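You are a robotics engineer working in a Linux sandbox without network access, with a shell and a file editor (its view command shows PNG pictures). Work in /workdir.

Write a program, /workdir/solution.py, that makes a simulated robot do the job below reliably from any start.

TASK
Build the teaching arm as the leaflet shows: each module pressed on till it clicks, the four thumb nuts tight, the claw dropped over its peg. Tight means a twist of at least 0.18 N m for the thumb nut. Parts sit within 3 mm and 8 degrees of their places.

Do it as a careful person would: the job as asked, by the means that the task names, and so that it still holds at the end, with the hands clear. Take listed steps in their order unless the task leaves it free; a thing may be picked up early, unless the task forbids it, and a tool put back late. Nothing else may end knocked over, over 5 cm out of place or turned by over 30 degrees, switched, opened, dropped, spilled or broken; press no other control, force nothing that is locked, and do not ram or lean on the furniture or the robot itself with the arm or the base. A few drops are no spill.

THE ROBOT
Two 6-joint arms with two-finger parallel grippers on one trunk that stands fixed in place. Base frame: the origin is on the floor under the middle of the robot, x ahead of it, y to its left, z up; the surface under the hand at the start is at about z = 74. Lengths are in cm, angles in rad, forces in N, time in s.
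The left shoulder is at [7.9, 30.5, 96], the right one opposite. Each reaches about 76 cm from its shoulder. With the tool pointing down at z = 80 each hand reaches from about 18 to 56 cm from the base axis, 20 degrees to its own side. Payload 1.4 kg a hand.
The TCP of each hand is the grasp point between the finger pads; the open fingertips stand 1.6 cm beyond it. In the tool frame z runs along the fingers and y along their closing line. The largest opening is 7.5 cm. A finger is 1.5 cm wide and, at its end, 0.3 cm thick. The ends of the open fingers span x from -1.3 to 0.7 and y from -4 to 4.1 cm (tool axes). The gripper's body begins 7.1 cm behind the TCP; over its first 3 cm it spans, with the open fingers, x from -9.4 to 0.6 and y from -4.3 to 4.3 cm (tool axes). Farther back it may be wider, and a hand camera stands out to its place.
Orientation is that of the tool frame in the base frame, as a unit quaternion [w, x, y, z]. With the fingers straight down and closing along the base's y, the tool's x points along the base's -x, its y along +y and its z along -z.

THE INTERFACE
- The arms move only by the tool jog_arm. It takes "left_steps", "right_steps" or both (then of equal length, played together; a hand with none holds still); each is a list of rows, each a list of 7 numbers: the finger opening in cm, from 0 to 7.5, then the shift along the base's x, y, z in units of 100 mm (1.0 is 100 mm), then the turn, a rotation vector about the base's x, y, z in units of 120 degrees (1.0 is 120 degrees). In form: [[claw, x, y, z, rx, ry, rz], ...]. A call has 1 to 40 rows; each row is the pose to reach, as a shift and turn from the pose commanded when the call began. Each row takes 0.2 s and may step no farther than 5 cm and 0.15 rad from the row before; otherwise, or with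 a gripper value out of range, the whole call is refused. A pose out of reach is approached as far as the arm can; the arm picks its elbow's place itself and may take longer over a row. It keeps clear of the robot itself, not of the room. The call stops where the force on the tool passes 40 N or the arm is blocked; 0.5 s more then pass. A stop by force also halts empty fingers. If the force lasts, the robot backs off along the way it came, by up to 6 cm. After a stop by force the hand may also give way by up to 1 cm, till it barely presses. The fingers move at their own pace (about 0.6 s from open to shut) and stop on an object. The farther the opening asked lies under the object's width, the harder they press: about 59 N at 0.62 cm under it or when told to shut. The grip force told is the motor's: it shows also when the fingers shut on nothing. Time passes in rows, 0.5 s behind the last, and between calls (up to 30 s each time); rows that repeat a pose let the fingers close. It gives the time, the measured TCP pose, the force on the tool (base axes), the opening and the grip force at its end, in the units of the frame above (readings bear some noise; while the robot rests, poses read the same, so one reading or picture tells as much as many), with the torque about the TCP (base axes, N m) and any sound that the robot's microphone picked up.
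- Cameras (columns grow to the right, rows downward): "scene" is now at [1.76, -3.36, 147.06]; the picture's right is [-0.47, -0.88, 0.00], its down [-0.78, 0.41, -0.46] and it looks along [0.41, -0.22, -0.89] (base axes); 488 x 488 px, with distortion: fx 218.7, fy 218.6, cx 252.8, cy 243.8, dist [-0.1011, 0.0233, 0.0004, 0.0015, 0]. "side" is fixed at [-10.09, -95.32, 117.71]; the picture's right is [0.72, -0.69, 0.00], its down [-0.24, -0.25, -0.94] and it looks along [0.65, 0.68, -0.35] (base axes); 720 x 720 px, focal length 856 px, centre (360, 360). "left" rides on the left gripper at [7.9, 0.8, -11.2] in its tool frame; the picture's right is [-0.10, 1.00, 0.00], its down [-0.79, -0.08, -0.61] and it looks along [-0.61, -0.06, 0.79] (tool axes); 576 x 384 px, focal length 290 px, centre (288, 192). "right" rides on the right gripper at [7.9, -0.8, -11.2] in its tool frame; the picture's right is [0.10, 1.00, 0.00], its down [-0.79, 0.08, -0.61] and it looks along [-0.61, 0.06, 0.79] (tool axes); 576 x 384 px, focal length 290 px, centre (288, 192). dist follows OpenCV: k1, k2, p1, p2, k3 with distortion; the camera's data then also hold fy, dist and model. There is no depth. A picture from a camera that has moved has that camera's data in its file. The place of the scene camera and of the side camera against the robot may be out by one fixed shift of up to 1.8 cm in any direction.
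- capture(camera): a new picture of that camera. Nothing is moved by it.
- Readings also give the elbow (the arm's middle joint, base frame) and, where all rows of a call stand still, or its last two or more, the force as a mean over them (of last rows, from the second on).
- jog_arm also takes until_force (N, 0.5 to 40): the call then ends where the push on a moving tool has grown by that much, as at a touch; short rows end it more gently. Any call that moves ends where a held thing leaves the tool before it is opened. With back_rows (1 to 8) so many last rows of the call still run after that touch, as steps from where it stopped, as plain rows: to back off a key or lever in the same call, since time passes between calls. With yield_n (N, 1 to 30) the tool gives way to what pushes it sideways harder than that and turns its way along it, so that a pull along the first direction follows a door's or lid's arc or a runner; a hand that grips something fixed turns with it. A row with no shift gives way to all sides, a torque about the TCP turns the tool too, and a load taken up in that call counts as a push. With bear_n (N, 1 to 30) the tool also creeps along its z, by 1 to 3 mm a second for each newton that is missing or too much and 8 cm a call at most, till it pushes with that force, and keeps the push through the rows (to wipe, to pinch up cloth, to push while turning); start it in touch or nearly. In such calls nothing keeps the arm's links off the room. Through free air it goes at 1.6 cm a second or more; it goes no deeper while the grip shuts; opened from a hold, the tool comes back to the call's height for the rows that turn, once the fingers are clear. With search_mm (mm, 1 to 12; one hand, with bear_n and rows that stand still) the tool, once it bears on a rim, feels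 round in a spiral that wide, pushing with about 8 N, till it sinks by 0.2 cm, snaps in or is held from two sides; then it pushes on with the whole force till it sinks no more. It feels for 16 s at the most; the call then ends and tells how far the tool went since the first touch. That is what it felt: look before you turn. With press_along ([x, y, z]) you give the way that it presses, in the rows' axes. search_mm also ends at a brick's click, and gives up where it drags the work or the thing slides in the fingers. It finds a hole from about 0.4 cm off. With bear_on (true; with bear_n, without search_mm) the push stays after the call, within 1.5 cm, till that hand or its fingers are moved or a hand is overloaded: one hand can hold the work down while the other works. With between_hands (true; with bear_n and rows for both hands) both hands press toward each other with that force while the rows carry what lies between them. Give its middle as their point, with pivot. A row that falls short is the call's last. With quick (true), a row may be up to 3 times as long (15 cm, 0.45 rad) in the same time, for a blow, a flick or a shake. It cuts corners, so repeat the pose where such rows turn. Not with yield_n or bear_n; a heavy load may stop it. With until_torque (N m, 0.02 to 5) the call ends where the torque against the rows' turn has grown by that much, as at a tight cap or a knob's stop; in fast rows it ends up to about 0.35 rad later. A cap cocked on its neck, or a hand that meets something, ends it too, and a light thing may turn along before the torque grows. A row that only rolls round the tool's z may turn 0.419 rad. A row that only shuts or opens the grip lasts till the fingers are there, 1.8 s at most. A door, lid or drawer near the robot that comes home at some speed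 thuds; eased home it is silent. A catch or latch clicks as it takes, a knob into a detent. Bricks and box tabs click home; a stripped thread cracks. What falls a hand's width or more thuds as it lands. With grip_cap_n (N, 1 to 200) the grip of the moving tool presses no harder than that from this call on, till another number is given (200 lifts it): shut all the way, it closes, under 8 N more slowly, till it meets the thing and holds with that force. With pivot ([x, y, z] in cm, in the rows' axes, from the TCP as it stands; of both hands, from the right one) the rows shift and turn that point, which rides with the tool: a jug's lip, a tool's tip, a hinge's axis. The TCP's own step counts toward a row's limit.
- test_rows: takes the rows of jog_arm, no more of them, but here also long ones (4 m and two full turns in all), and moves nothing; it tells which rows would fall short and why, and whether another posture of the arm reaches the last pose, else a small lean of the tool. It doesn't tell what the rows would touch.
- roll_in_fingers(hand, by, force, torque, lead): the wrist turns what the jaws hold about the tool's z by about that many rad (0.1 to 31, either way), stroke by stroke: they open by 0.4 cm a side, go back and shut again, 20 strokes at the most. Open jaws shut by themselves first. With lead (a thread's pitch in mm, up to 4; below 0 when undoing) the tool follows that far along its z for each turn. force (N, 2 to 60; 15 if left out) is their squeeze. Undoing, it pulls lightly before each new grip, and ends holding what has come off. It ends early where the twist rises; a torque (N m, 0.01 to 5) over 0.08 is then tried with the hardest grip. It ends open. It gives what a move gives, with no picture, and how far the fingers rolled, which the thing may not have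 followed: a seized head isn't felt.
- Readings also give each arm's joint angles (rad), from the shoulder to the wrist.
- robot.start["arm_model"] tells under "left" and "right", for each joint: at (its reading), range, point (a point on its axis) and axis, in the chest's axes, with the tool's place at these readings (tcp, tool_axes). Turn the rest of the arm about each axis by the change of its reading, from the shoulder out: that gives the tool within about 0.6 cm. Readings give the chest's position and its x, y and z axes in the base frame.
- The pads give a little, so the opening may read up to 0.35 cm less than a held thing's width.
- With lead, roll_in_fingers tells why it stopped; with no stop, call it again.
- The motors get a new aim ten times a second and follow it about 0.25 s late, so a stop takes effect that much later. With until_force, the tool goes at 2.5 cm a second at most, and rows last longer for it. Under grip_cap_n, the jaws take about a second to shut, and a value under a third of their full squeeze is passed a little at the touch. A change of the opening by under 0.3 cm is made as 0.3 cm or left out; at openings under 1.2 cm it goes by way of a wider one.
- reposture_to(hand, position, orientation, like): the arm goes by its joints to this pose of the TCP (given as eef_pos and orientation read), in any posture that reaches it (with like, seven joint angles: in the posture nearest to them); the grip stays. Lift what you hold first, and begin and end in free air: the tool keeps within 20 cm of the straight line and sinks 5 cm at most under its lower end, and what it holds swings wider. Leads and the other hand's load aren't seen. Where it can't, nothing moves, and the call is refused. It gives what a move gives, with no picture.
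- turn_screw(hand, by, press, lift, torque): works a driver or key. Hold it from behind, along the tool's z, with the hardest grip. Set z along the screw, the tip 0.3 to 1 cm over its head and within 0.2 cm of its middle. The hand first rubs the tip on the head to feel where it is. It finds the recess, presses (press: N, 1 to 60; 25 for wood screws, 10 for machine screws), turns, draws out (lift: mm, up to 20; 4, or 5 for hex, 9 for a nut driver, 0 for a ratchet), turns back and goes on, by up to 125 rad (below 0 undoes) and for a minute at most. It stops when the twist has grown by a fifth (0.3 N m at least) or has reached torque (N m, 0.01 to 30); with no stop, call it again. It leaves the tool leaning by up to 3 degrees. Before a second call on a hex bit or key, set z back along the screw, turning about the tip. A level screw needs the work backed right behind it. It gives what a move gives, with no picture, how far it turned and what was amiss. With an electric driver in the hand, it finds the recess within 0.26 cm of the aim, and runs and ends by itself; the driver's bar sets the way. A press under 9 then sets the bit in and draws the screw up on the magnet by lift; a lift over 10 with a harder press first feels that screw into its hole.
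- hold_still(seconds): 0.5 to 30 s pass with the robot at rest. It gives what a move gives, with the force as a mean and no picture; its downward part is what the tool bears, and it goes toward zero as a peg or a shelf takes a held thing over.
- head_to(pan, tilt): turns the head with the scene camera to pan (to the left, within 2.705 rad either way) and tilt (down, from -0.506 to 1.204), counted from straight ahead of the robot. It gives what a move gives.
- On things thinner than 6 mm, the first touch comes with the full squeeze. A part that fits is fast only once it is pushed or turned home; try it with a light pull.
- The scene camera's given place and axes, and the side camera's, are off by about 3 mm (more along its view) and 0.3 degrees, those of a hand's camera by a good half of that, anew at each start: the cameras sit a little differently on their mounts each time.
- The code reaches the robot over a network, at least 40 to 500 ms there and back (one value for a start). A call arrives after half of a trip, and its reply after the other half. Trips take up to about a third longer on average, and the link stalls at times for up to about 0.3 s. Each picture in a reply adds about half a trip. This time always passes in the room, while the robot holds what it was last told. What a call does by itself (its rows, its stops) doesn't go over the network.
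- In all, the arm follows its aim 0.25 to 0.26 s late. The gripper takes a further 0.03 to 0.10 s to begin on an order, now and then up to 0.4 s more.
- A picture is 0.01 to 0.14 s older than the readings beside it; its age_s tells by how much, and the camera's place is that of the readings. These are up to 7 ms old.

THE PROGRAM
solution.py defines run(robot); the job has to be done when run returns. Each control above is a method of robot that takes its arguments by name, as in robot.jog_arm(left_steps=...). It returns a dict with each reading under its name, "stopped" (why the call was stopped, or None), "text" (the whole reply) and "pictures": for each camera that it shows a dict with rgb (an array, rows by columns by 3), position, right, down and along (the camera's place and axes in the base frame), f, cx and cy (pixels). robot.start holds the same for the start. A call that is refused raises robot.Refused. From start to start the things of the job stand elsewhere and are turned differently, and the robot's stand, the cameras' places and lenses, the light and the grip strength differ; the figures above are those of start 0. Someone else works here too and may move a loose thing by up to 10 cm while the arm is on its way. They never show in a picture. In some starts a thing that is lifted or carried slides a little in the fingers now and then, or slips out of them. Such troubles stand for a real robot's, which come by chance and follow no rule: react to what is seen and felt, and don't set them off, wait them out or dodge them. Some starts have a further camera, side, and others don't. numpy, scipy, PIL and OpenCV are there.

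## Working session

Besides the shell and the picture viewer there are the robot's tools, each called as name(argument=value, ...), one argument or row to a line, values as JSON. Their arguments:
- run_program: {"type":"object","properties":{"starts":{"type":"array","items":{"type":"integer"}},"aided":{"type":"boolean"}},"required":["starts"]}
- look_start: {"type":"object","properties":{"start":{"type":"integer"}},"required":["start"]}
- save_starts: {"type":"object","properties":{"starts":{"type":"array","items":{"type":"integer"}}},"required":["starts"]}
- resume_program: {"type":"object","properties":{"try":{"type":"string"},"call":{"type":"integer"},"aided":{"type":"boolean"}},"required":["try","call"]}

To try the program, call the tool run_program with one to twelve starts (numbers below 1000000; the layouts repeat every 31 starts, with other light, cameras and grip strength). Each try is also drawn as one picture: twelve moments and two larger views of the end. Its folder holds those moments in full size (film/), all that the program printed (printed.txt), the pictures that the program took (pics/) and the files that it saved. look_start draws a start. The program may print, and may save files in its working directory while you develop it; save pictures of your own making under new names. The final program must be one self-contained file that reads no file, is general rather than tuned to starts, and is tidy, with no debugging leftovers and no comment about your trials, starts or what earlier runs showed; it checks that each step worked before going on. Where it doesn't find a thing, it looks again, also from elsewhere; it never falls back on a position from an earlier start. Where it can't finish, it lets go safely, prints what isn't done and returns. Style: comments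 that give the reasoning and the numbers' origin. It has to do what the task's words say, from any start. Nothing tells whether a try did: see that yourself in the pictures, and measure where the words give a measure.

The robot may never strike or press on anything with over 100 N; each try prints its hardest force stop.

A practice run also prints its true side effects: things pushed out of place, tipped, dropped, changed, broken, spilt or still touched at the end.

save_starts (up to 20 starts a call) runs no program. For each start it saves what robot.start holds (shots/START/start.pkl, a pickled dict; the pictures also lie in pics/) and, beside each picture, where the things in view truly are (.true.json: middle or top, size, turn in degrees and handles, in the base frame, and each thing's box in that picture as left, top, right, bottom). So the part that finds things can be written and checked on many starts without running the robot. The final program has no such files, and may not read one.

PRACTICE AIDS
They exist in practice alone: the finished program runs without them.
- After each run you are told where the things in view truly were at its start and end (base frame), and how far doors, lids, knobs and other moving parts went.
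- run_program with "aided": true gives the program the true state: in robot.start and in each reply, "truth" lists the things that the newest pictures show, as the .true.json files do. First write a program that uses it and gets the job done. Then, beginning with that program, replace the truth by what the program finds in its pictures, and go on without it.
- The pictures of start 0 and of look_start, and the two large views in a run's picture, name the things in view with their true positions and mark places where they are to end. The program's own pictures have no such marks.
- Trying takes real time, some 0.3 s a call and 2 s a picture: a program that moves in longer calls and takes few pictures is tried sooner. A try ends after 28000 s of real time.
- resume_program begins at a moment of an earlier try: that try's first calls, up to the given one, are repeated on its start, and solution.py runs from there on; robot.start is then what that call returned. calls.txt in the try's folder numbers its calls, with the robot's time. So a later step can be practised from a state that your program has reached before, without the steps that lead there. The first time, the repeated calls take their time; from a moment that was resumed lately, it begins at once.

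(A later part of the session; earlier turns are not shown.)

```bash
cd /workdir; cat src/c_vision.py src/d_belief.py
```

```text
# ---------------------------------------------------------------- pictures

def colour_features(rgb):
    """Log red/green, log blue/green and log brightness: light and colour cast only shift them."""
    log = np.log(np.asarray(rgb, 'f4') + 10)
    return np.stack([log[..., 0] - log[..., 1], log[..., 2] - log[..., 1], log.mean(-1)], -1)


_d = json.load(open('/workdir/dev/col.json'))
TINT = np.array(_d['mu'], 'f4')
_COV = np.array(_d['cov'])
WHITEN = np.linalg.cholesky(np.linalg.inv(_COV)).astype('f4')


def misfit(features, colour):
    z = np.einsum('...i,...ij->...j', features - TINT[colour], WHITEN[colour])
    return (z * z).sum(-1)


def likeness(features, colour):
    """Log likelihood of a colour: zero at four standard deviations, long-tailed for shadows."""
    z = (features - TINT[colour]) @ WHITEN[colour]
    return (6 - 5 * np.log1p((z * z).sum(-1) / 7)).astype('f4')


class View:
    """One hand-camera picture, its colours taken relative to the blue of the table."""

    def __init__(self, picture, table_tint):
        self.rgb = picture['rgb'].astype('f4')
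        self.size = np.array(self.rgb.shape[1::-1])
        self.focal = picture['f']
        self.centre = np.array([picture['cx'], picture['cy']]) - .5
        axes = np.array([picture['right'], picture['down'], picture['along']]).T
        self.reported = pose(picture['position'], nearest_rotation(axes))
        self.features = colour_features(cv2.GaussianBlur(self.rgb, (0, 0), .6)) - table_tint

    def project(self, points):
        return points[..., :2] / np.maximum(points[..., 2:], .5) * self.focal + self.centre

    def rays(self, pixels):
        flat = (pixels.reshape(-1, 2) - self.centre) / self.focal
        return np.c_[flat, np.ones(len(flat))]

    def inside(self, pixels, margin=0):
        return ((pixels >= margin) & (pixels < self.size - 1 - margin)).all(-1)


def sample(image, pixels):
    return cv2.remap(image, pixels.astype('f4'), None, cv2.INTER_LINEAR,
                     borderMode=cv2.BORDER_REPLICATE)


class Edges:
    """The visible edge points of one shape, each with up to three steps in the picture near it."""

    def __init__(self, view, items, k, table, reach):
        self.view, self.count = view, 0
        shape, T = items[k]
        eye = -T[:3, 3] @ T[:3, :3]
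        spacing = 4 * max(np.linalg.norm(eye - shape.middle), 8) / view.focal
        points, directions = shape.outline(eye, spacing)
        seen = move(T, points)
        pixels = view.project(seen)
        tangent = view.project(move(T, points + .02 * directions)) - pixels
        keep = (seen[:, 2] > 3) & view.inside(pixels, 4)
        keep &= np.linalg.norm(tangent, axis=1) * seen[:, 2] > .005 * view.focal
        if keep.sum() < 6:
            return
        self.owners = shape.owners[keep]
        points, z, pixels, tangent = points[keep], seen[keep, 2:], pixels[keep], unit(tangent[keep])
        normal = tangent[:, ::-1] * [1, -1]

        # Rays to both sides of each point tell whether it shows, and between which colours.
        beside = pixels[:, None] + np.array([[-2.2], [-.4], [.4], [2.2]]) * normal[:, None]
        depth, colour, facing, item = (a.reshape(len(z), 4, *a.shape[1:])
                                       for a in cast(items, view.rays(beside), table))
        left, right = colour[:, 1], colour[:, 2]
        keep = (depth[:, 1:3] > z - .25).all(1)
        keep &= ((item[:, 1:3] == k) & (depth[:, 1:3] < z + .35)).any(1)
        keep &= ~((item != k) & (depth < z - .3)).any(1)
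        keep &= (left != right) | ((facing[:, 1] * facing[:, 2]).sum(1) < .8)
        if keep.sum() < 6:
            return
        self.owners = self.owners[keep]
        self.points, self.pixels, self.normal = points[keep], pixels[keep], normal[keep]
        self.count = len(self.points)
        left, right, colour = left[keep], right[keep], colour[keep]
        self.left, self.right = left, right
        vague = np.isin(left, (ANY, STEEL)) | np.isin(right, (ANY, STEEL))
        narrow = (colour[:, 0] != left) | (colour[:, 3] != right)
        self.trust = (np.where(left == right, .25, 1) * np.where(narrow, .4, 1)
                      * np.where(vague, .5, 1))
        self._match(tangent[keep], left, right, vague, reach)

    def _match(self, tangent, left, right, vague, reach):
        """Scores every step along each normal by its strength and the colours to its sides."""
        offsets = np.arange(-reach - 2, reach + 2.1, .5)
        line = self.pixels[:, None] + offsets[:, None] * self.normal[:, None]
        profile = sum(sample(self.view.rgb, line + s * tangent[:, None]) for s in (-1.2, 0, 1.2))
        rise = (profile[:, 5:-3] - profile[:, 3:-5]) / 3
        strength = np.sqrt(rise.mean(-1) ** 2 + .5 * rise.var(-1))
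        features = sample(self.view.features, line)
        fit = 1 / (1 + (misfit(features[:, :-8], left[:, None]) / 45) ** 2)
        fit /= 1 + (misfit(features[:, 8:], right[:, None]) / 45) ** 2
        weight = np.array([2, 2, 1.])
        wanted = (TINT[right] - TINT[left]) * weight
        got = (features[:, 7:-1] - features[:, 1:-7]) * weight
        agreement = np.clip(.2 + 1.3 * (unit(got) * unit(wanted)[:, None]).sum(-1), 0, 1)
        distinct = ~vague & (np.linalg.norm(wanted, axis=1) > .3)
        score = fit * np.where(distinct[:, None], agreement, .6) / (1 + (8 / (strength + .1)) ** 2)
        before, at, after = strength[:, :-2], strength[:, 1:-1], strength[:, 2:]
        score = score[:, 1:-1] * ((at >= before) & (at > after))
        vertex = np.clip(.5 * (before - after) / np.minimum(before - 2 * at + after, -1e-6), -1, 1)
        best = np.argsort(-score, 1)[:, :3]
        self.weights = np.take_along_axis(score, best, 1)
        self.offsets = np.take_along_axis(offsets[5:-5] + .5 * vertex, best, 1)

    def system(self, T, blur):
        """Residuals, weights and slopes for a step of the shape, given as T in camera axes."""
        seen = move(T, self.points)
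        shift = ((self.view.project(seen) - self.pixels) * self.normal).sum(1)
        residuals = self.offsets - shift[:, None]
        weights = self.weights * np.exp(-.5 * (residuals / blur) ** 2)
        total = weights.sum(1)
        self.hit = total / (total + .15)
        lateral = self.normal * self.view.focal / seen[:, 2:]
        slope = np.c_[lateral, -(lateral * seen[:, :2]).sum(1) / seen[:, 2]]
        return ((weights * residuals).sum(1) / (total + 1e-12), self.hit * self.trust,
                np.c_[slope, np.cross(seen - T[:3, 3], slope)])

    def support(self):
        """The share of the expected edges that the picture bears out."""
        return self.hit @ self.trust / self.trust.sum()


class Evidence:
    """How much better each colour explains each pixel than what is known to be there."""

    CELL = 2

    def __init__(self, view, camera, items):
        self.view, self.camera, self.to_camera = view, camera, inv(camera)
        width, height = view.size
        self.pixels = np.stack(np.meshgrid(np.arange(0, width, self.CELL),
                                           np.arange(0, height, self.CELL)), -1)
        features = view.features[::self.CELL, ::self.CELL]
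        self.like = np.stack([likeness(features, c) for c in range(len(TINT))])
        self.like[ANY] = 0
        # Beyond the table's rim anything may show, so nothing counts there.
        blue = cv2.morphologyEx((self.like[TABLE] > 2).astype('u1'), cv2.MORPH_OPEN,
                                np.ones((5, 5)))
        self.on_table = np.zeros_like(blue)
        if blue.any():
            cv2.fillConvexPoly(self.on_table, cv2.convexHull(cv2.findNonZero(blue)), 1)
        self.back = np.maximum(self.like[TABLE], 0)
        self.depth = np.full(self.back.shape, np.inf)
        self.explain(items)

    def explain(self, items):
        """Takes known things (shape, pose in the base frame) out of the running."""
        depth, colour, _, item = (a.reshape(self.back.shape + a.shape[1:]) for a in cast(
            [(s, self.to_camera @ T) for s, T in items], self.view.rays(self.pixels),
            self.to_camera @ pose(UP * TABLE_Z)))
        for c in np.unique(colour[item >= 0]):
            covered = (colour == c) & (item >= 0)
            grown = cv2.dilate(covered.astype('u1'), np.ones((3, 3))) > 0
            self.back[grown] = np.maximum(self.back, self.like[WHITE if c == ANY else c])[grown]
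        self.depth = np.minimum(self.depth, np.where(item >= 0, depth, np.inf))

    def score(self, shape, poses, thinning=1):
        """Per pose: the gain summed over the surface (cm2), the area that shows, that in all."""
        places, normals, colours, areas = (a[::thinning] for a in shape.skin())
        seen = (self.to_camera @ poses).astype('f4')
        eyes = -(seen[:, None, :3, 3] @ seen[:, :3, :3])[:, 0]
        facing = thinning * areas * np.maximum(unit(eyes - shape.middle) @ normals.T, 0)
        x, y, z = np.moveaxis(seen[:, :3, :3] @ places.T.astype('f4') + seen[:, :3, 3:], 1, 0)
        scale = self.view.focal / self.CELL / np.maximum(z, 1)
        u = (x * scale + (self.view.centre[0] / self.CELL + .5)).astype(int)
        v = (y * scale + (self.view.centre[1] / self.CELL + .5)).astype(int)
        rows, columns = self.back.shape
        inside = (u > 0) & (u < columns) & (v > 0) & (v < rows) & (z > 3)
        cell = (v * columns + u) * inside
        weight = facing * (inside & (self.depth.take(cell) > z - .5) & (colours != ANY))
        gain = self.like.take(cell + colours * self.back.size) - self.back.take(cell)
        return (np.clip(gain, -3, 3) * weight).sum(1), weight.sum(1), facing.sum(1)

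    def spots(self, shape, height):
        """Places at this height where some colour of the shape lies unexplained."""
        _, _, colours, areas = shape.skin()
        main = [c for c in set(colours) - {ANY} if areas[colours == c].sum() > .12 * areas.sum()]
        free = (self.like[main].max(0) - self.back > 1.5) & (self.on_table > 0)
        free = cv2.morphologyEx(free.astype('u1'), cv2.MORPH_OPEN, np.ones((2, 2))) > 0
        rays = self.view.rays(self.pixels[free]) @ self.camera[:3, :3].T
        rays = rays[rays[:, 2] < -.2]
        return self.camera[:3, 3] + rays * (height - self.camera[2, 3]) / rays[:, 2:]


# ---------------------------------------------------------------- what is where

class Filter:
    """One Kalman filter over both arms' reading errors and the poses of all things."""

    def __init__(self):
        self.cov = np.zeros((0, 0))
        self.members = []

    def enrol(self, member, spread):
        old = len(self.cov)
        self.cov = np.pad(self.cov, (0, len(spread)))
        member.index = np.arange(old, len(self.cov))
        self.members.append(member)
        self.loosen(member, spread)

    def loosen(self, member, spread, axes=None):
        """Adds uncertainty, along the member's own axes if these are given."""
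        noise = np.diag(np.square(spread))
        if axes is not None:
            both = np.kron(np.eye(2), axes)
            noise = both @ noise @ both.T
        self.cov[np.ix_(member.index, member.index)] += noise

    def fade(self, member, keep, spread):
        """Keeps this share of what was known about the member; the rest becomes fresh doubt."""
        self.cov[member.index] *= keep
        self.cov[:, member.index] *= keep
        self.loosen(member, np.sqrt(1 - keep ** 2) * np.asarray(spread))

    def shift(self, step):
        for member in self.members:
            member.shift(step[member.index])

    def observe(self, slopes, residual, spread):
        innovation = slopes @ self.cov @ slopes.T + np.diag(np.square(spread))
        gain = np.linalg.solve(innovation, slopes @ self.cov).T
        self.shift(gain @ residual)
        self.settle(gain @ slopes @ self.cov)

    def settle(self, drop):
        self.cov -= drop
        self.cov = (self.cov + self.cov.T) / 2

    def spread(self, slopes):
        return np.sqrt(np.maximum(((slopes @ self.cov) * slopes).sum(1), 0))


class Frame:
    """An uncertain pose within a parent frame (None: the robot's base frame)."""

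    def __init__(self, kalman, parent, local, spread):
        self.kalman, self.parent, self.local = kalman, parent, local
        kalman.enrol(self, spread)

    def shift(self, step):
        self.local = nudged(self.local, step)

    @property
    def pose(self):
        return self.parent.pose @ self.local if self.parent else self.local

    def locate(self):
        """The pose in the base frame and its slopes with respect to the filter's state."""
        T, slopes = (self.parent.locate() if self.parent
                     else (np.eye(4), np.zeros((6, len(self.kalman.cov)))))
        R = T[:3, :3]
        slopes[:3] -= cross_matrix(R @ self.local[:3, 3]) @ slopes[3:]
        slopes[:3, self.index[:3]] += R
        slopes[3:, self.index[3:]] += R
        return T @ self.local, slopes

    def within(self, other):
        """As locate, but in the axes of another frame."""
        return relative(other.locate(), self.locate()) if other else self.locate()

    def attach(self, parent):
        """Rides with a new parent from now on, without moving."""
        self.local, slopes = self.within(parent)
        self.parent = parent
        cov = self.kalman.cov
        cov[self.index] = slopes @ cov
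        cov[:, self.index] = cov @ slopes.T

    def restart(self, parent, local, spread):
        self.parent, self.local = parent, local
        self.kalman.fade(self, 0, spread)

    def insist(self, other, wanted, spread):
        """Feeds in that the pose within the other frame is the wanted one (inf: not known)."""
        T, slopes = self.within(other)
        known = np.isfinite(spread)
        self.kalman.observe(slopes[known], step_between(T, wanted)[known], np.array(spread)[known])

    def rides_on(self, other):
        return self.parent is other or (isinstance(self.parent, Frame)
                                        and self.parent.rides_on(other))


def relative(outer, inner):
    (A, slopes_a), (B, slopes_b) = outer, inner
    slopes = slopes_b - slopes_a
    slopes[:3] += cross_matrix(B[:3, 3] - A[:3, 3]) @ slopes_a[3:]
    R = A[:3, :3].T
    return inv(A) @ B, np.vstack([R @ slopes[:3], R @ slopes[3:]])


def spread6(across, up, lean, yaw):
    return np.array([across, across, up, lean * DEG, lean * DEG, yaw * DEG])


class Thing(Frame):
    def __init__(self, kalman, name):
        super().__init__(kalman, None, np.eye(4), np.zeros(6))
        self.name, self.kind = name, name.rstrip(' 1234')
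        self.shape = SHAPES[self.kind]
        self.known = False
        self.support = None


def fit_edges(kalman, view, camera, things, others, ceiling=14.):
    """Pulls the filter's state until the edges of the things lie on those in the picture.

    Returns the step made, the fall in covariance that goes with it, and each thing's edges.
    others() gives what else may hide them, as (shape, pose in the base frame).
    """
    total, drop = np.zeros(len(kalman.cov)), np.zeros_like(kalman.cov)
    edges = {}
    while True:
        eye = camera.locate()
        to_camera = inv(eye[0])
        placed = [relative(eye, thing.locate()) for thing in things]
        items = [(thing.shape, T) for thing, (T, _) in zip(things, placed)]
        items += [(shape, to_camera @ T) for shape, T in others()]
        table = to_camera @ pose(UP * TABLE_Z)
        edges, slopes, reaches = {}, [], []
        for k, (thing, (T, slope)) in enumerate(zip(things, placed)):
            doubt = np.sqrt(np.maximum(((slope @ (kalman.cov - drop)) * slope).sum(1), 0))
            play = doubt[:3].max() + .5 * thing.shape.radius * doubt[3:].max()
            distance = max(np.linalg.norm(move(T, thing.shape.middle)), 8)
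            reach = np.ceil(np.clip(2.5 + 2.5 * play * view.focal / distance, 3, ceiling))
            found = Edges(view, items, k, table, reach)
            if found.count:
                edges[thing] = found
                slopes.append(slope)
                reaches.append(reach)
        if not edges:
            return total, drop, edges
        slopes = np.vstack(slopes)
        spread = kalman.cov @ slopes.T
        prior = slopes @ spread
        for share in np.geomspace(.6, .25, 5):
            to_camera = inv(camera.pose)
            info, pull = np.zeros_like(prior), np.zeros(len(prior))
            for k, ((thing, found), reach) in enumerate(zip(edges.items(), reaches)):
                T = to_camera @ thing.pose
                blur = share * reach
                residual, weight, slope = found.system(T, blur)
                weighted = slope.T * weight / (1.3 * blur) ** 2
                # Blur and bevels bias all edges of a thing alike, which caps what they can tell.
                distance = np.linalg.norm(T[:3, 3])
                ray = T[:3, 3] / distance
                floor = np.diag([(.25 * distance / view.focal) ** 2] * 3
                                + [(distance / view.focal * .3 / thing.shape.radius) ** 2] * 3)
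                floor[:3, :3] += np.outer(ray, ray) * (
                    .2 * distance ** 2 / view.focal / thing.shape.radius) ** 2
                damping = np.linalg.inv(np.eye(6) + weighted @ slope @ floor)
                rows = slice(6 * k, 6 * k + 6)
                info[rows, rows] = damping @ weighted @ slope
                pull[rows] = damping @ weighted @ residual
            gain = spread @ np.linalg.inv(np.eye(len(prior)) + info @ prior)
            step = gain @ (pull + info @ (slopes @ total))
            kalman.shift(step - total)
            total = step
        drop = gain @ info @ spread.T
        if max(reaches) <= 4:
            break
        ceiling = max(4., np.ceil(max(reaches) / 2))
    to_camera = inv(camera.pose)
    for thing, found in edges.items():
        found.system(to_camera @ thing.pose, 1.)
    return total, drop, edges
```

```bash
cd /workdir; cat src/e_arm.py src/f_world.py
```

```text
# ---------------------------------------------------------------- the arms

JOINTS = [0, 1, 3, 4, 5, 6]                 # the third of the seven readings is a dummy
DOWN = np.diag([-1., 1., -1.])              # the tool pointing down, closing along y
WIDEST = 7.5
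ROW_UNITS = np.array([10.] * 3 + [120 * DEG] * 3)

# A finger's sections along the tool's z: (z, x from, x to, thickness), from the hand pictures.
FINGER_SECTIONS = [(1.65, -.8, .25, .28), (-1., -2.8, .5, .72), (-5., -5.6, .4, 2.55),
                   (-7.1, -7.5, .4, 2.7)]


def finger_section(side, z, x0, x1, thickness):
    return [(x, side * y, z) for x in (x0, x1) for y in (0, thickness)]


FINGERS = {side: [Wedge(finger_section(side, *a), finger_section(side, *b))
                  for a, b in zip(FINGER_SECTIONS, FINGER_SECTIONS[1:])] for side in SIDES}
PALM = Shape([box(FINGER, (-9.4, .6), 13., (-9., -6.))])


def tool_axes(heading, tilt):
    """Fingers down, then swung by tilt about their closing line toward the heading."""
    return about(2, heading) @ about(1, -np.asarray(tilt, float)) @ DOWN


class Setback(Exception):
    """A step went wrong in a way that a fresh attempt may mend."""


class Arm:
    """Kinematics and reading errors of one arm, and the moves that it makes.

    Joint angles are kept in one convention for both arms: swing, shoulder, elbow, wrist pitch,
    wrist yaw and roll, the last two being zero with the tool in the arm's plane.
    """

    # The readings' errors: six joint offsets, the sag of four joints under weight, and a shift.
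    ERROR_SPREAD = [.035] * 6 + [.035] * 4 + [.5] * 3
    # What that model leaves over, and the joint travel (rad) after which it is a new draw.
    SLACK, SLACK_TRAVEL = np.array([.07] * 3 + [.25 * DEG] * 3), .6
    # Friction makes each joint stop about this far short of its command.
    STICTION = np.array([.1, .17, .17, .5, .33, .33]) * DEG
    # N m per rad between a joint's command and the link that it drives.
    STIFFNESS = np.array([300., 300., 300., 20., 20., 20.])

    def __init__(self, robot, side, kalman):
        self.robot, self.side, self.kalman = robot, side, kalman
        model = robot.start['arm_model'][side]
        chest = np.array(robot.start['chest position'])
        points, axes = np.array(model['point'])[JOINTS] + chest, np.array(model['axis'])[JOINTS]
        tool = pose(chest + model['tcp'], nearest_rotation(np.array(model['tool_axes']).T))
        outward = unit((points[1] - points[0]) * [1, 1, 0])
        self.signs = np.sign([axes[0, 2], 1, 1, 1, -axes[4] @ outward, axes[5] @ tool[:3, 2]])
        self.zero = np.array([0, 0, 0, 0, np.pi / 2, 0])
        limits = self.signs * (np.array(model['range'])[JOINTS].T - self.zero)
        self.limits = np.sort(limits, 0)
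        q = self.signs * (np.array(model['at'])[JOINTS] - self.zero)
        # Links as complex numbers (up + i outward), each for a joint angle of zero.
        wrist = points[4] + axes[4] * ((points[5] - points[4]) @ axes[4])
        chain = np.vstack([points[:4], wrist])
        self.links = (np.diff(chain @ UP + 1j * chain @ outward)
                      * np.exp(-1j * np.r_[0, np.cumsum(q[1:4])]))
        self.foot, self.grip_offset = points[0], (tool[:3, 3] - wrist) @ tool[:3, :3]

        self.q, self.aim = q, q
        self.opening = self.gap = WIDEST
        self.errors = np.zeros(len(self.ERROR_SPREAD))
        kalman.enrol(self, self.ERROR_SPREAD)
        self.tool = Frame(kalman, self, np.eye(4), self.SLACK)
        self.table_tint = np.zeros(3, 'f4')
        view = View(robot.start['pictures'][side], self.table_tint)
        self.reported_mount = inv(tool) @ view.reported
        self.camera = Frame(kalman, self.tool, self.reported_mount, [.15] * 3 + [.3 * DEG] * 3)
        self.held = None
        self.drag, self.offset = np.zeros(6), np.zeros(6)

    # ---- kinematics

    def skeleton(self, q):
        """Tool poses, and the places of foot, shoulder, elbow, wrist and wrist centre."""
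        q = np.asarray(q)
        pitch = np.concatenate([0 * q[..., :1], np.cumsum(q[..., 1:4], -1)], -1)
        plane = np.cumsum(self.links * np.exp(1j * pitch), -1)
        plane = np.concatenate([0 * plane[..., :1], plane], -1)[..., None]
        swing = about(2, q[..., 0])
        joints = self.foot + plane.real * UP + plane.imag * swing[..., None, :, 0]
        R = (swing @ about(1, pitch[..., 3] - np.pi) @ about(0, -q[..., 4])
             @ about(2, -q[..., 5]) @ DOWN)
        return pose(joints[..., 4, :] + R @ self.grip_offset, R), joints

    def forward(self, q):
        return self.skeleton(q)[0]

    def inverse(self, T):
        """Elbow-up joint angles for poses as the motors read them; NaN where out of reach."""
        wrist = T[..., :3, 3] - T[..., :3, :3] @ self.grip_offset - self.foot
        swing = np.arctan2(wrist[..., 1], wrist[..., 0])
        M = about(2, -swing) @ T[..., :3, :3] @ DOWN
        pitch = np.arctan2(M[..., 0, 2], M[..., 2, 2]) + np.pi
        yaw = np.arcsin(np.clip(M[..., 1, 2], -1, 1))
        roll = -np.arctan2(M[..., 1, 0], M[..., 1, 1])
        column, upper, fore, hand = self.links
        reach = (wrist[..., 2] + 1j * np.hypot(wrist[..., 0], wrist[..., 1])
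                 - column - hand * np.exp(1j * pitch))
        cosine = (abs(reach) ** 2 - abs(upper) ** 2 - abs(fore) ** 2) / (2 * abs(upper * fore))
        elbow = np.arccos(np.where(abs(cosine) < 1, cosine, np.nan)) - np.angle(fore / upper)
        shoulder = np.angle(reach) - np.angle(upper + fore * np.exp(1j * elbow))
        return np.stack([swing, shoulder, elbow, pitch - shoulder - elbow, yaw, roll], -1)

    def room(self, q):
        """The least angle by which joints may still turn; the elbow counts as ending straight."""
        straight = -np.angle(self.links[2] / self.links[1])
        room = np.minimum(q - self.limits[0], self.limits[1] - q).min(-1)
        return np.nan_to_num(np.minimum(room, .5 * (q[..., 2] - straight)), nan=-1.)

    def jacobian(self, q):
        T, joints = self.skeleton(q)
        swing = about(2, q[0])
        yaw_axis = -(swing @ about(1, q[1:4].sum() - np.pi))[:, 0]
        axes = np.array([UP, swing[:, 1], swing[:, 1], swing[:, 1], yaw_axis, T[:3, 2]])
        return np.vstack([np.cross(axes, T[:3, 3] - joints[[0, 1, 2, 3, 4, 4]]).T, axes.T])

    def sag(self, q):
        """The pattern of the weight's torque on the shoulder, elbow and two wrist joints."""
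        T, joints = self.skeleton(q)
        hand = T[..., :3, :] @ [-4.4, 0, -14., 1]
        places = np.concatenate([joints, hand[..., None, :]], -2) @ about(2, q[..., 0])
        _, shoulder, elbow, wrist, _, hand = np.moveaxis(places[..., 0], -1, 0)
        sideways = (places[..., 5, 1] - places[..., 4, 1]) * -np.cos(q[..., 1:4].sum(-1))
        return np.stack([hand + elbow + .7 * wrist - 2.7 * shoulder,
                         hand + .7 * wrist - 1.7 * elbow, hand - wrist, sideways], -1) / 50

    def bent(self, q):
        bent = q + self.errors[:6]
        bent[..., 1:5] += self.sag(q) * self.errors[6:10]
        return bent

    def true_pose(self, q):
        return pose(self.errors[10:]) @ self.forward(self.bent(np.asarray(q)))

    def joints_for(self, T):
        """The readings at which the tool truly has this pose."""
        bent = self.inverse(pose(-self.errors[10:]) @ T @ inv(self.tool.local))
        q = bent
        for _ in range(3):
            q = q + bent - self.bent(q)
        return q

    # ---- the filter's side

    @property
    def pose(self):
        return self.true_pose(self.q)

    def locate(self):
        slopes = np.zeros((6, len(self.kalman.cov)))
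        J = self.jacobian(self.bent(self.q))
        slopes[:, self.index] = np.c_[J, J[:, 1:5] * self.sag(self.q), np.eye(6)[:, :3]]
        return self.pose, slopes

    def shift(self, step):
        self.errors = self.errors + step

    def unsettle(self, keep):
        self.kalman.fade(self.tool, keep, self.SLACK)
        self.tool.local = nudged(np.eye(4), keep * step_between(np.eye(4), self.tool.local))

    def arrive(self, T):
        """Takes in a new reading of the tool's pose."""
        q = self.inverse(T)
        if np.isfinite(q).all():
            self.unsettle(.9 * np.exp(-np.abs(q - self.q).sum() / self.SLACK_TRAVEL))
            self.q = q

    def read(self, reply):
        q = self.signs * (np.array(reply[self.side + '_joint angles'])[JOINTS] - self.zero)
        self.arrive(pose(reply[self.side + '_eef_pos'], self.forward(q)[:3, :3]))
        self.gap = reply[self.side + '_finger_gap']
        self.force = np.array(reply[self.side + '_force'])
        self.torque = np.array(reply[self.side + '_ft_torque'])
        return reply

    def capture(self):
        view = View(self.robot.capture(camera=self.side)['pictures'][self.side], self.table_tint)
        self.recall(view)
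        return view

    def recall(self, view):
        """Takes the arm to stand as it did for this picture."""
        self.arrive(view.reported @ inv(self.reported_mount))

    def hand_items(self):
        T = self.tool.pose
        return [(wedge, T @ pose((0, side * self.gap / 2, 0)))
                for side in SIDES for wedge in FINGERS[side]] + [(PALM, T)]

    # ---- moving

    def jog(self, path, openings=None, **options):
        """Plays joint angles row by row; the rows count from the last command."""
        openings = np.broadcast_to(self.opening if openings is None else openings, len(path))
        stride = 13. if options.get('quick') else 4.5
        rows = [(q, float(opening)) for a, b, opening in zip([self.aim, *path], path, openings)
                for q in self.between(a, b, stride)]
        for first in range(0, len(rows), 40):
            stretch, start = rows[first:first + 40], self.forward(self.aim)
            steps = [[opening, *(step_between(start, self.forward(q)) / ROW_UNITS).tolist()]
                     for q, opening in stretch]
            reply = self.read(self.robot.jog_arm(**{self.side + '_steps': steps}, **options))
            self.aim, self.opening = stretch[-1]
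            if reply['stopped']:
                self.aim, self.offset = self.q, np.zeros(6)
                break
        return reply

    def between(self, start, end, stride):
        """Joint angles from start (left out) to end, the tool making at most this stride."""
        poses = self.forward(np.linspace(start, end, 5))
        steps = np.array([step_between(a, b) for a, b in zip(poses, poses[1:])])
        count = 4 * max(np.linalg.norm(steps[:, :3], axis=1).max() / stride,
                        np.linalg.norm(steps[:, 3:], axis=1).max() / (.032 * stride))
        return list(np.linspace(start, end, max(1, int(np.ceil(count))) + 1)[1:])

    def line(self, T, stride, start=None):
        """Tool poses along a straight line to T."""
        start = self.tool.pose if start is None else start
        step = step_between(start, T)
        count = int(max(np.linalg.norm(step[:3]) / stride, np.linalg.norm(step[3:]) / .06)) + 1
        return [nudged(start, step * (k + 1) / count) for k in range(count)]

    def rows_for(self, poses):
        """Commands that lead the tool through the poses, allowing for each joint's friction."""
        path = self.joints_for(np.array(poses))
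        if not np.isfinite(path).all():
            raise Setback('the arm cannot reach that far')
        rows = []
        for before, q in zip(np.vstack([self.q, path]), path):
            self.drag = np.clip(self.drag + 4 * (q - before), -self.STICTION, self.STICTION)
            rows.append(q + self.drag + self.offset)
        return rows

    def give(self, force):
        """How far beyond its place each joint is to be sent for the tool to push with this force."""
        return self.jacobian(self.q)[:3].T @ force / 100 / self.STIFFNESS

    def steer(self, T, stride=1., opening=None, free=True, **options):
        """A straight move; where it ends free of any touch, it shows what the command is off by."""
        rows = self.rows_for(self.line(T, stride))
        reply = self.jog(rows + rows[-1:], opening, **options)
        if free and not reply['stopped']:
            self.offset = self.aim - self.q - self.drag
        return reply

    def grip(self, opening, **options):
        return self.jog([self.aim] * 2, opening, **options)


# ---------------------------------------------------------------- finding and following things

TRAY_TOP, STAND_TOP = .8, 1.4
TRAY_SLOTS = {f'{kind} {n + 1}': pose((7.5 - 5 * n, y, TRAY_TOP))
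              for kind, y in (('spacer', 2.8), ('nut', -2.8)) for n in range(4)}
# Large and many-coloured things are sought first, so that small ones can't be seen in them.
SOUGHT = ['base', 'leaflet', 'tray', 'deck', 'board', 'battery', 'radio', 'disc', 'forearm',
          'upper', 'claw', 'shoulder', 'servo', 'elbow', 'head']
# What a search compares, where that is not the bare shape: the tray with its load, and the
# foot of the leaflet with a strip of table before it.
LOOKS = {
    'tray': Shape(SHAPES['tray'].solids + [solid for name, T in TRAY_SLOTS.items()
                                          for solid in SHAPES[name[:-2]].placed(T)]),
    'leaflet': Shape(Shape([box(WHITE, (0, 9), 41.5, (-.2, 0))]).placed(
        pose(R=about(1, -PAR['leaflet']['a']))) + [box(TABLE, (-2.5, 0), 41.5, (0, .1))]),
}


def best_pose(evidence, shape, poses, spread, rounds=5):
    """The best of the poses in the given pictures, bettered by ever smaller random steps.

    spread gives the steps' axes and sizes, a row for each. Returns a merit (1: the whole shape
    shows in its own colours) and the pose.
    """
    def score(poses, thinning=1):
        return sum(np.array(e.score(shape, poses, thinning)) for e in evidence)

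    if len(poses) > 100:
        rough = np.concatenate([score(poses[i:i + 500], 5)[0] for i in range(0, len(poses), 500)])
        poses = poses[np.argsort(-rough)[:100]]
    chance, middle = np.random.default_rng(0), pose(shape.middle)
    for size in .65 ** np.arange(rounds + 1):
        scores = score(poses)
        best, (gain, shown, whole) = poses[scores[0].argmax()], scores[:, scores[0].argmax()]
        steps = size * chance.normal(size=(40, len(spread))) @ spread
        steps[0] = 0
        poses = np.array([nudged(best @ middle, step) for step in steps]) @ inv(middle)
    return gain / 3 / max(shown, .8 * whole), best


class World:
    """The arms and the things on the table, kept up to date from hand-camera pictures."""

    def __init__(self, robot):
        self.kalman = Filter()
        self.arms = [Arm(robot, side, self.kalman) for side in ('right', 'left')]
        self.things = {name: Thing(self.kalman, name)
                       for name in SOUGHT + ['stand'] + list(TRAY_SLOTS)}

    def __getitem__(self, name):
        return self.things[name]

    def known(self, but=()):
        return [t for t in self.things.values() if t.known and t not in but]

    def evidence(self, arm, view, but=()):
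        return Evidence(view, arm.camera.pose,
                        [(t.shape, t.pose) for t in self.known(but)] + arm.hand_items())

    def study(self, arm, view):
        """Updates all from a picture; returns how well it bears out each thing that it shows."""
        things = [t for t in self.known() if t.name not in ('leaflet', 'stand')]
        supports = {}
        while True:
            others = self.known(but=things)
            step, drop, edges = fit_edges(self.kalman, view, arm.camera, things, lambda: [
                (t.shape, t.pose) for t in others] + arm.hand_items())
            clear = {t: e.support() for t, e in edges.items() if e.trust.sum() > 8}
            supports.update(clear)
            astray = [t for t in clear if clear[t] < .45]
            if not astray:
                self.kalman.settle(drop)
                self.edges = edges
                return supports
            self.kalman.shift(-step)
            things = [t for t in things if t not in astray]

    def search(self, thing, evidence, turns):
        """Where on the table the thing shows best, and how convincingly (1: in full)."""
        shape = LOOKS.get(thing.name, thing.shape)
        cell = .3 + .06 * shape.radius
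        poses = []
        for R in turns:
            rest = -(CUBE * (shape.high - shape.low) / 2 @ R[2]).min()
            height = TABLE_Z + rest + (STAND_TOP if thing.name == 'deck' else 0)
            spots = evidence.spots(shape, height)
            spots = np.unique((spots[:, :2] / cell).round(), axis=0) * cell
            spots = spots[(spots[:, 0] > 20) & (spots[:, 0] < 88) & (abs(spots[:, 1]) < 85)]
            poses.append(pose(np.c_[spots, np.full(len(spots), height)] - R @ shape.middle, R))
        poses = np.concatenate(poses)
        if not len(poses):
            return 0, None
        return best_pose([evidence], shape, poses, np.diag(spread6(.6 * cell, 0, 0, 6))[[0, 1, 5]])

    def set_down(self, thing, T, doubt=1.):
        """Enters a thing as resting on the table, with whatever comes with it."""
        thing.restart(None, T, spread6(doubt, .02, .1, 6 * doubt))
        thing.known = True
        if thing.name == 'tray':
            for name, slot in TRAY_SLOTS.items():
                self[name].restart(thing, slot, spread6(.04, .02, .5, 0))
                self[name].known = True
        if thing.name == 'deck':
            self['stand'].restart(thing, pose(-UP * STAND_TOP), spread6(.05, 0, 0, 1))
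            self['stand'].known = True

    def survey(self, shots):
        """Finds every thing from pictures (arm, view) of the whole table."""
        upright = about(2, np.arange(-145, -30, 11) * DEG)
        base = self['base']
        for arm in self.arms:
            views = [view for owner, view in shots if owner is arm]
            # The top rows of these pictures show mostly bare table.
            tint = np.median(np.vstack([view.features[:100:3, ::3] for view in views]), (0, 1))
            arm.table_tint = arm.table_tint + tint
            finds = []
            for view in views:
                view.features -= tint
                arm.recall(view)
                finds.append(self.search(base, self.evidence(arm, view, but=[base]), upright))
            order = np.argsort([-merit for merit, _ in finds])
            arm.recall(views[order[0]])
            T = finds[order[0]][1]
            seen = inv(arm.camera.pose) @ T
            if not base.known:
                self.set_down(base, T, doubt=10)
            base.insist(arm.camera, seen, [.6, .6, 2.] + [6 * DEG] * 3)
            for k in order:
                arm.recall(views[k])
                self.study(arm, views[k])
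        evidence = []
        for arm, view in shots:
            arm.recall(view)
            evidence.append(self.evidence(arm, view))
        for name in SOUGHT[1:]:
            thing = self[name]
            if name == 'leaflet':
                # It stands behind the base, facing the robot.
                poses = np.array([pose(base.pose[:3, 3] + [x, y, 0], yaw=yaw * DEG)
                                  for x in range(10, 34, 2) for y in range(-15, 16, 3)
                                  for yaw in (-8, 0, 8)])
                finds = [(1, best_pose(evidence, LOOKS[name], poses,
                                       np.diag(spread6(1, 0, 0, 3))[[0, 1, 5]])[1])]
            else:
                finds = [self.search(thing, e, upright) for e in evidence]
            merit, T = max(finds, key=lambda find: find[0])
            thing.finds = finds
            if merit > .3:
                before = self.known()
                self.set_down(thing, T)
                for e in evidence:
                    e.explain([(t.shape, t.pose) for t in self.known(but=before)])
        self.supports = {}
        for arm, view in shots:
            arm.recall(view)
            for t, s in self.study(arm, view).items():
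                self.supports.setdefault(t.name, []).append(round(float(s), 2))
```

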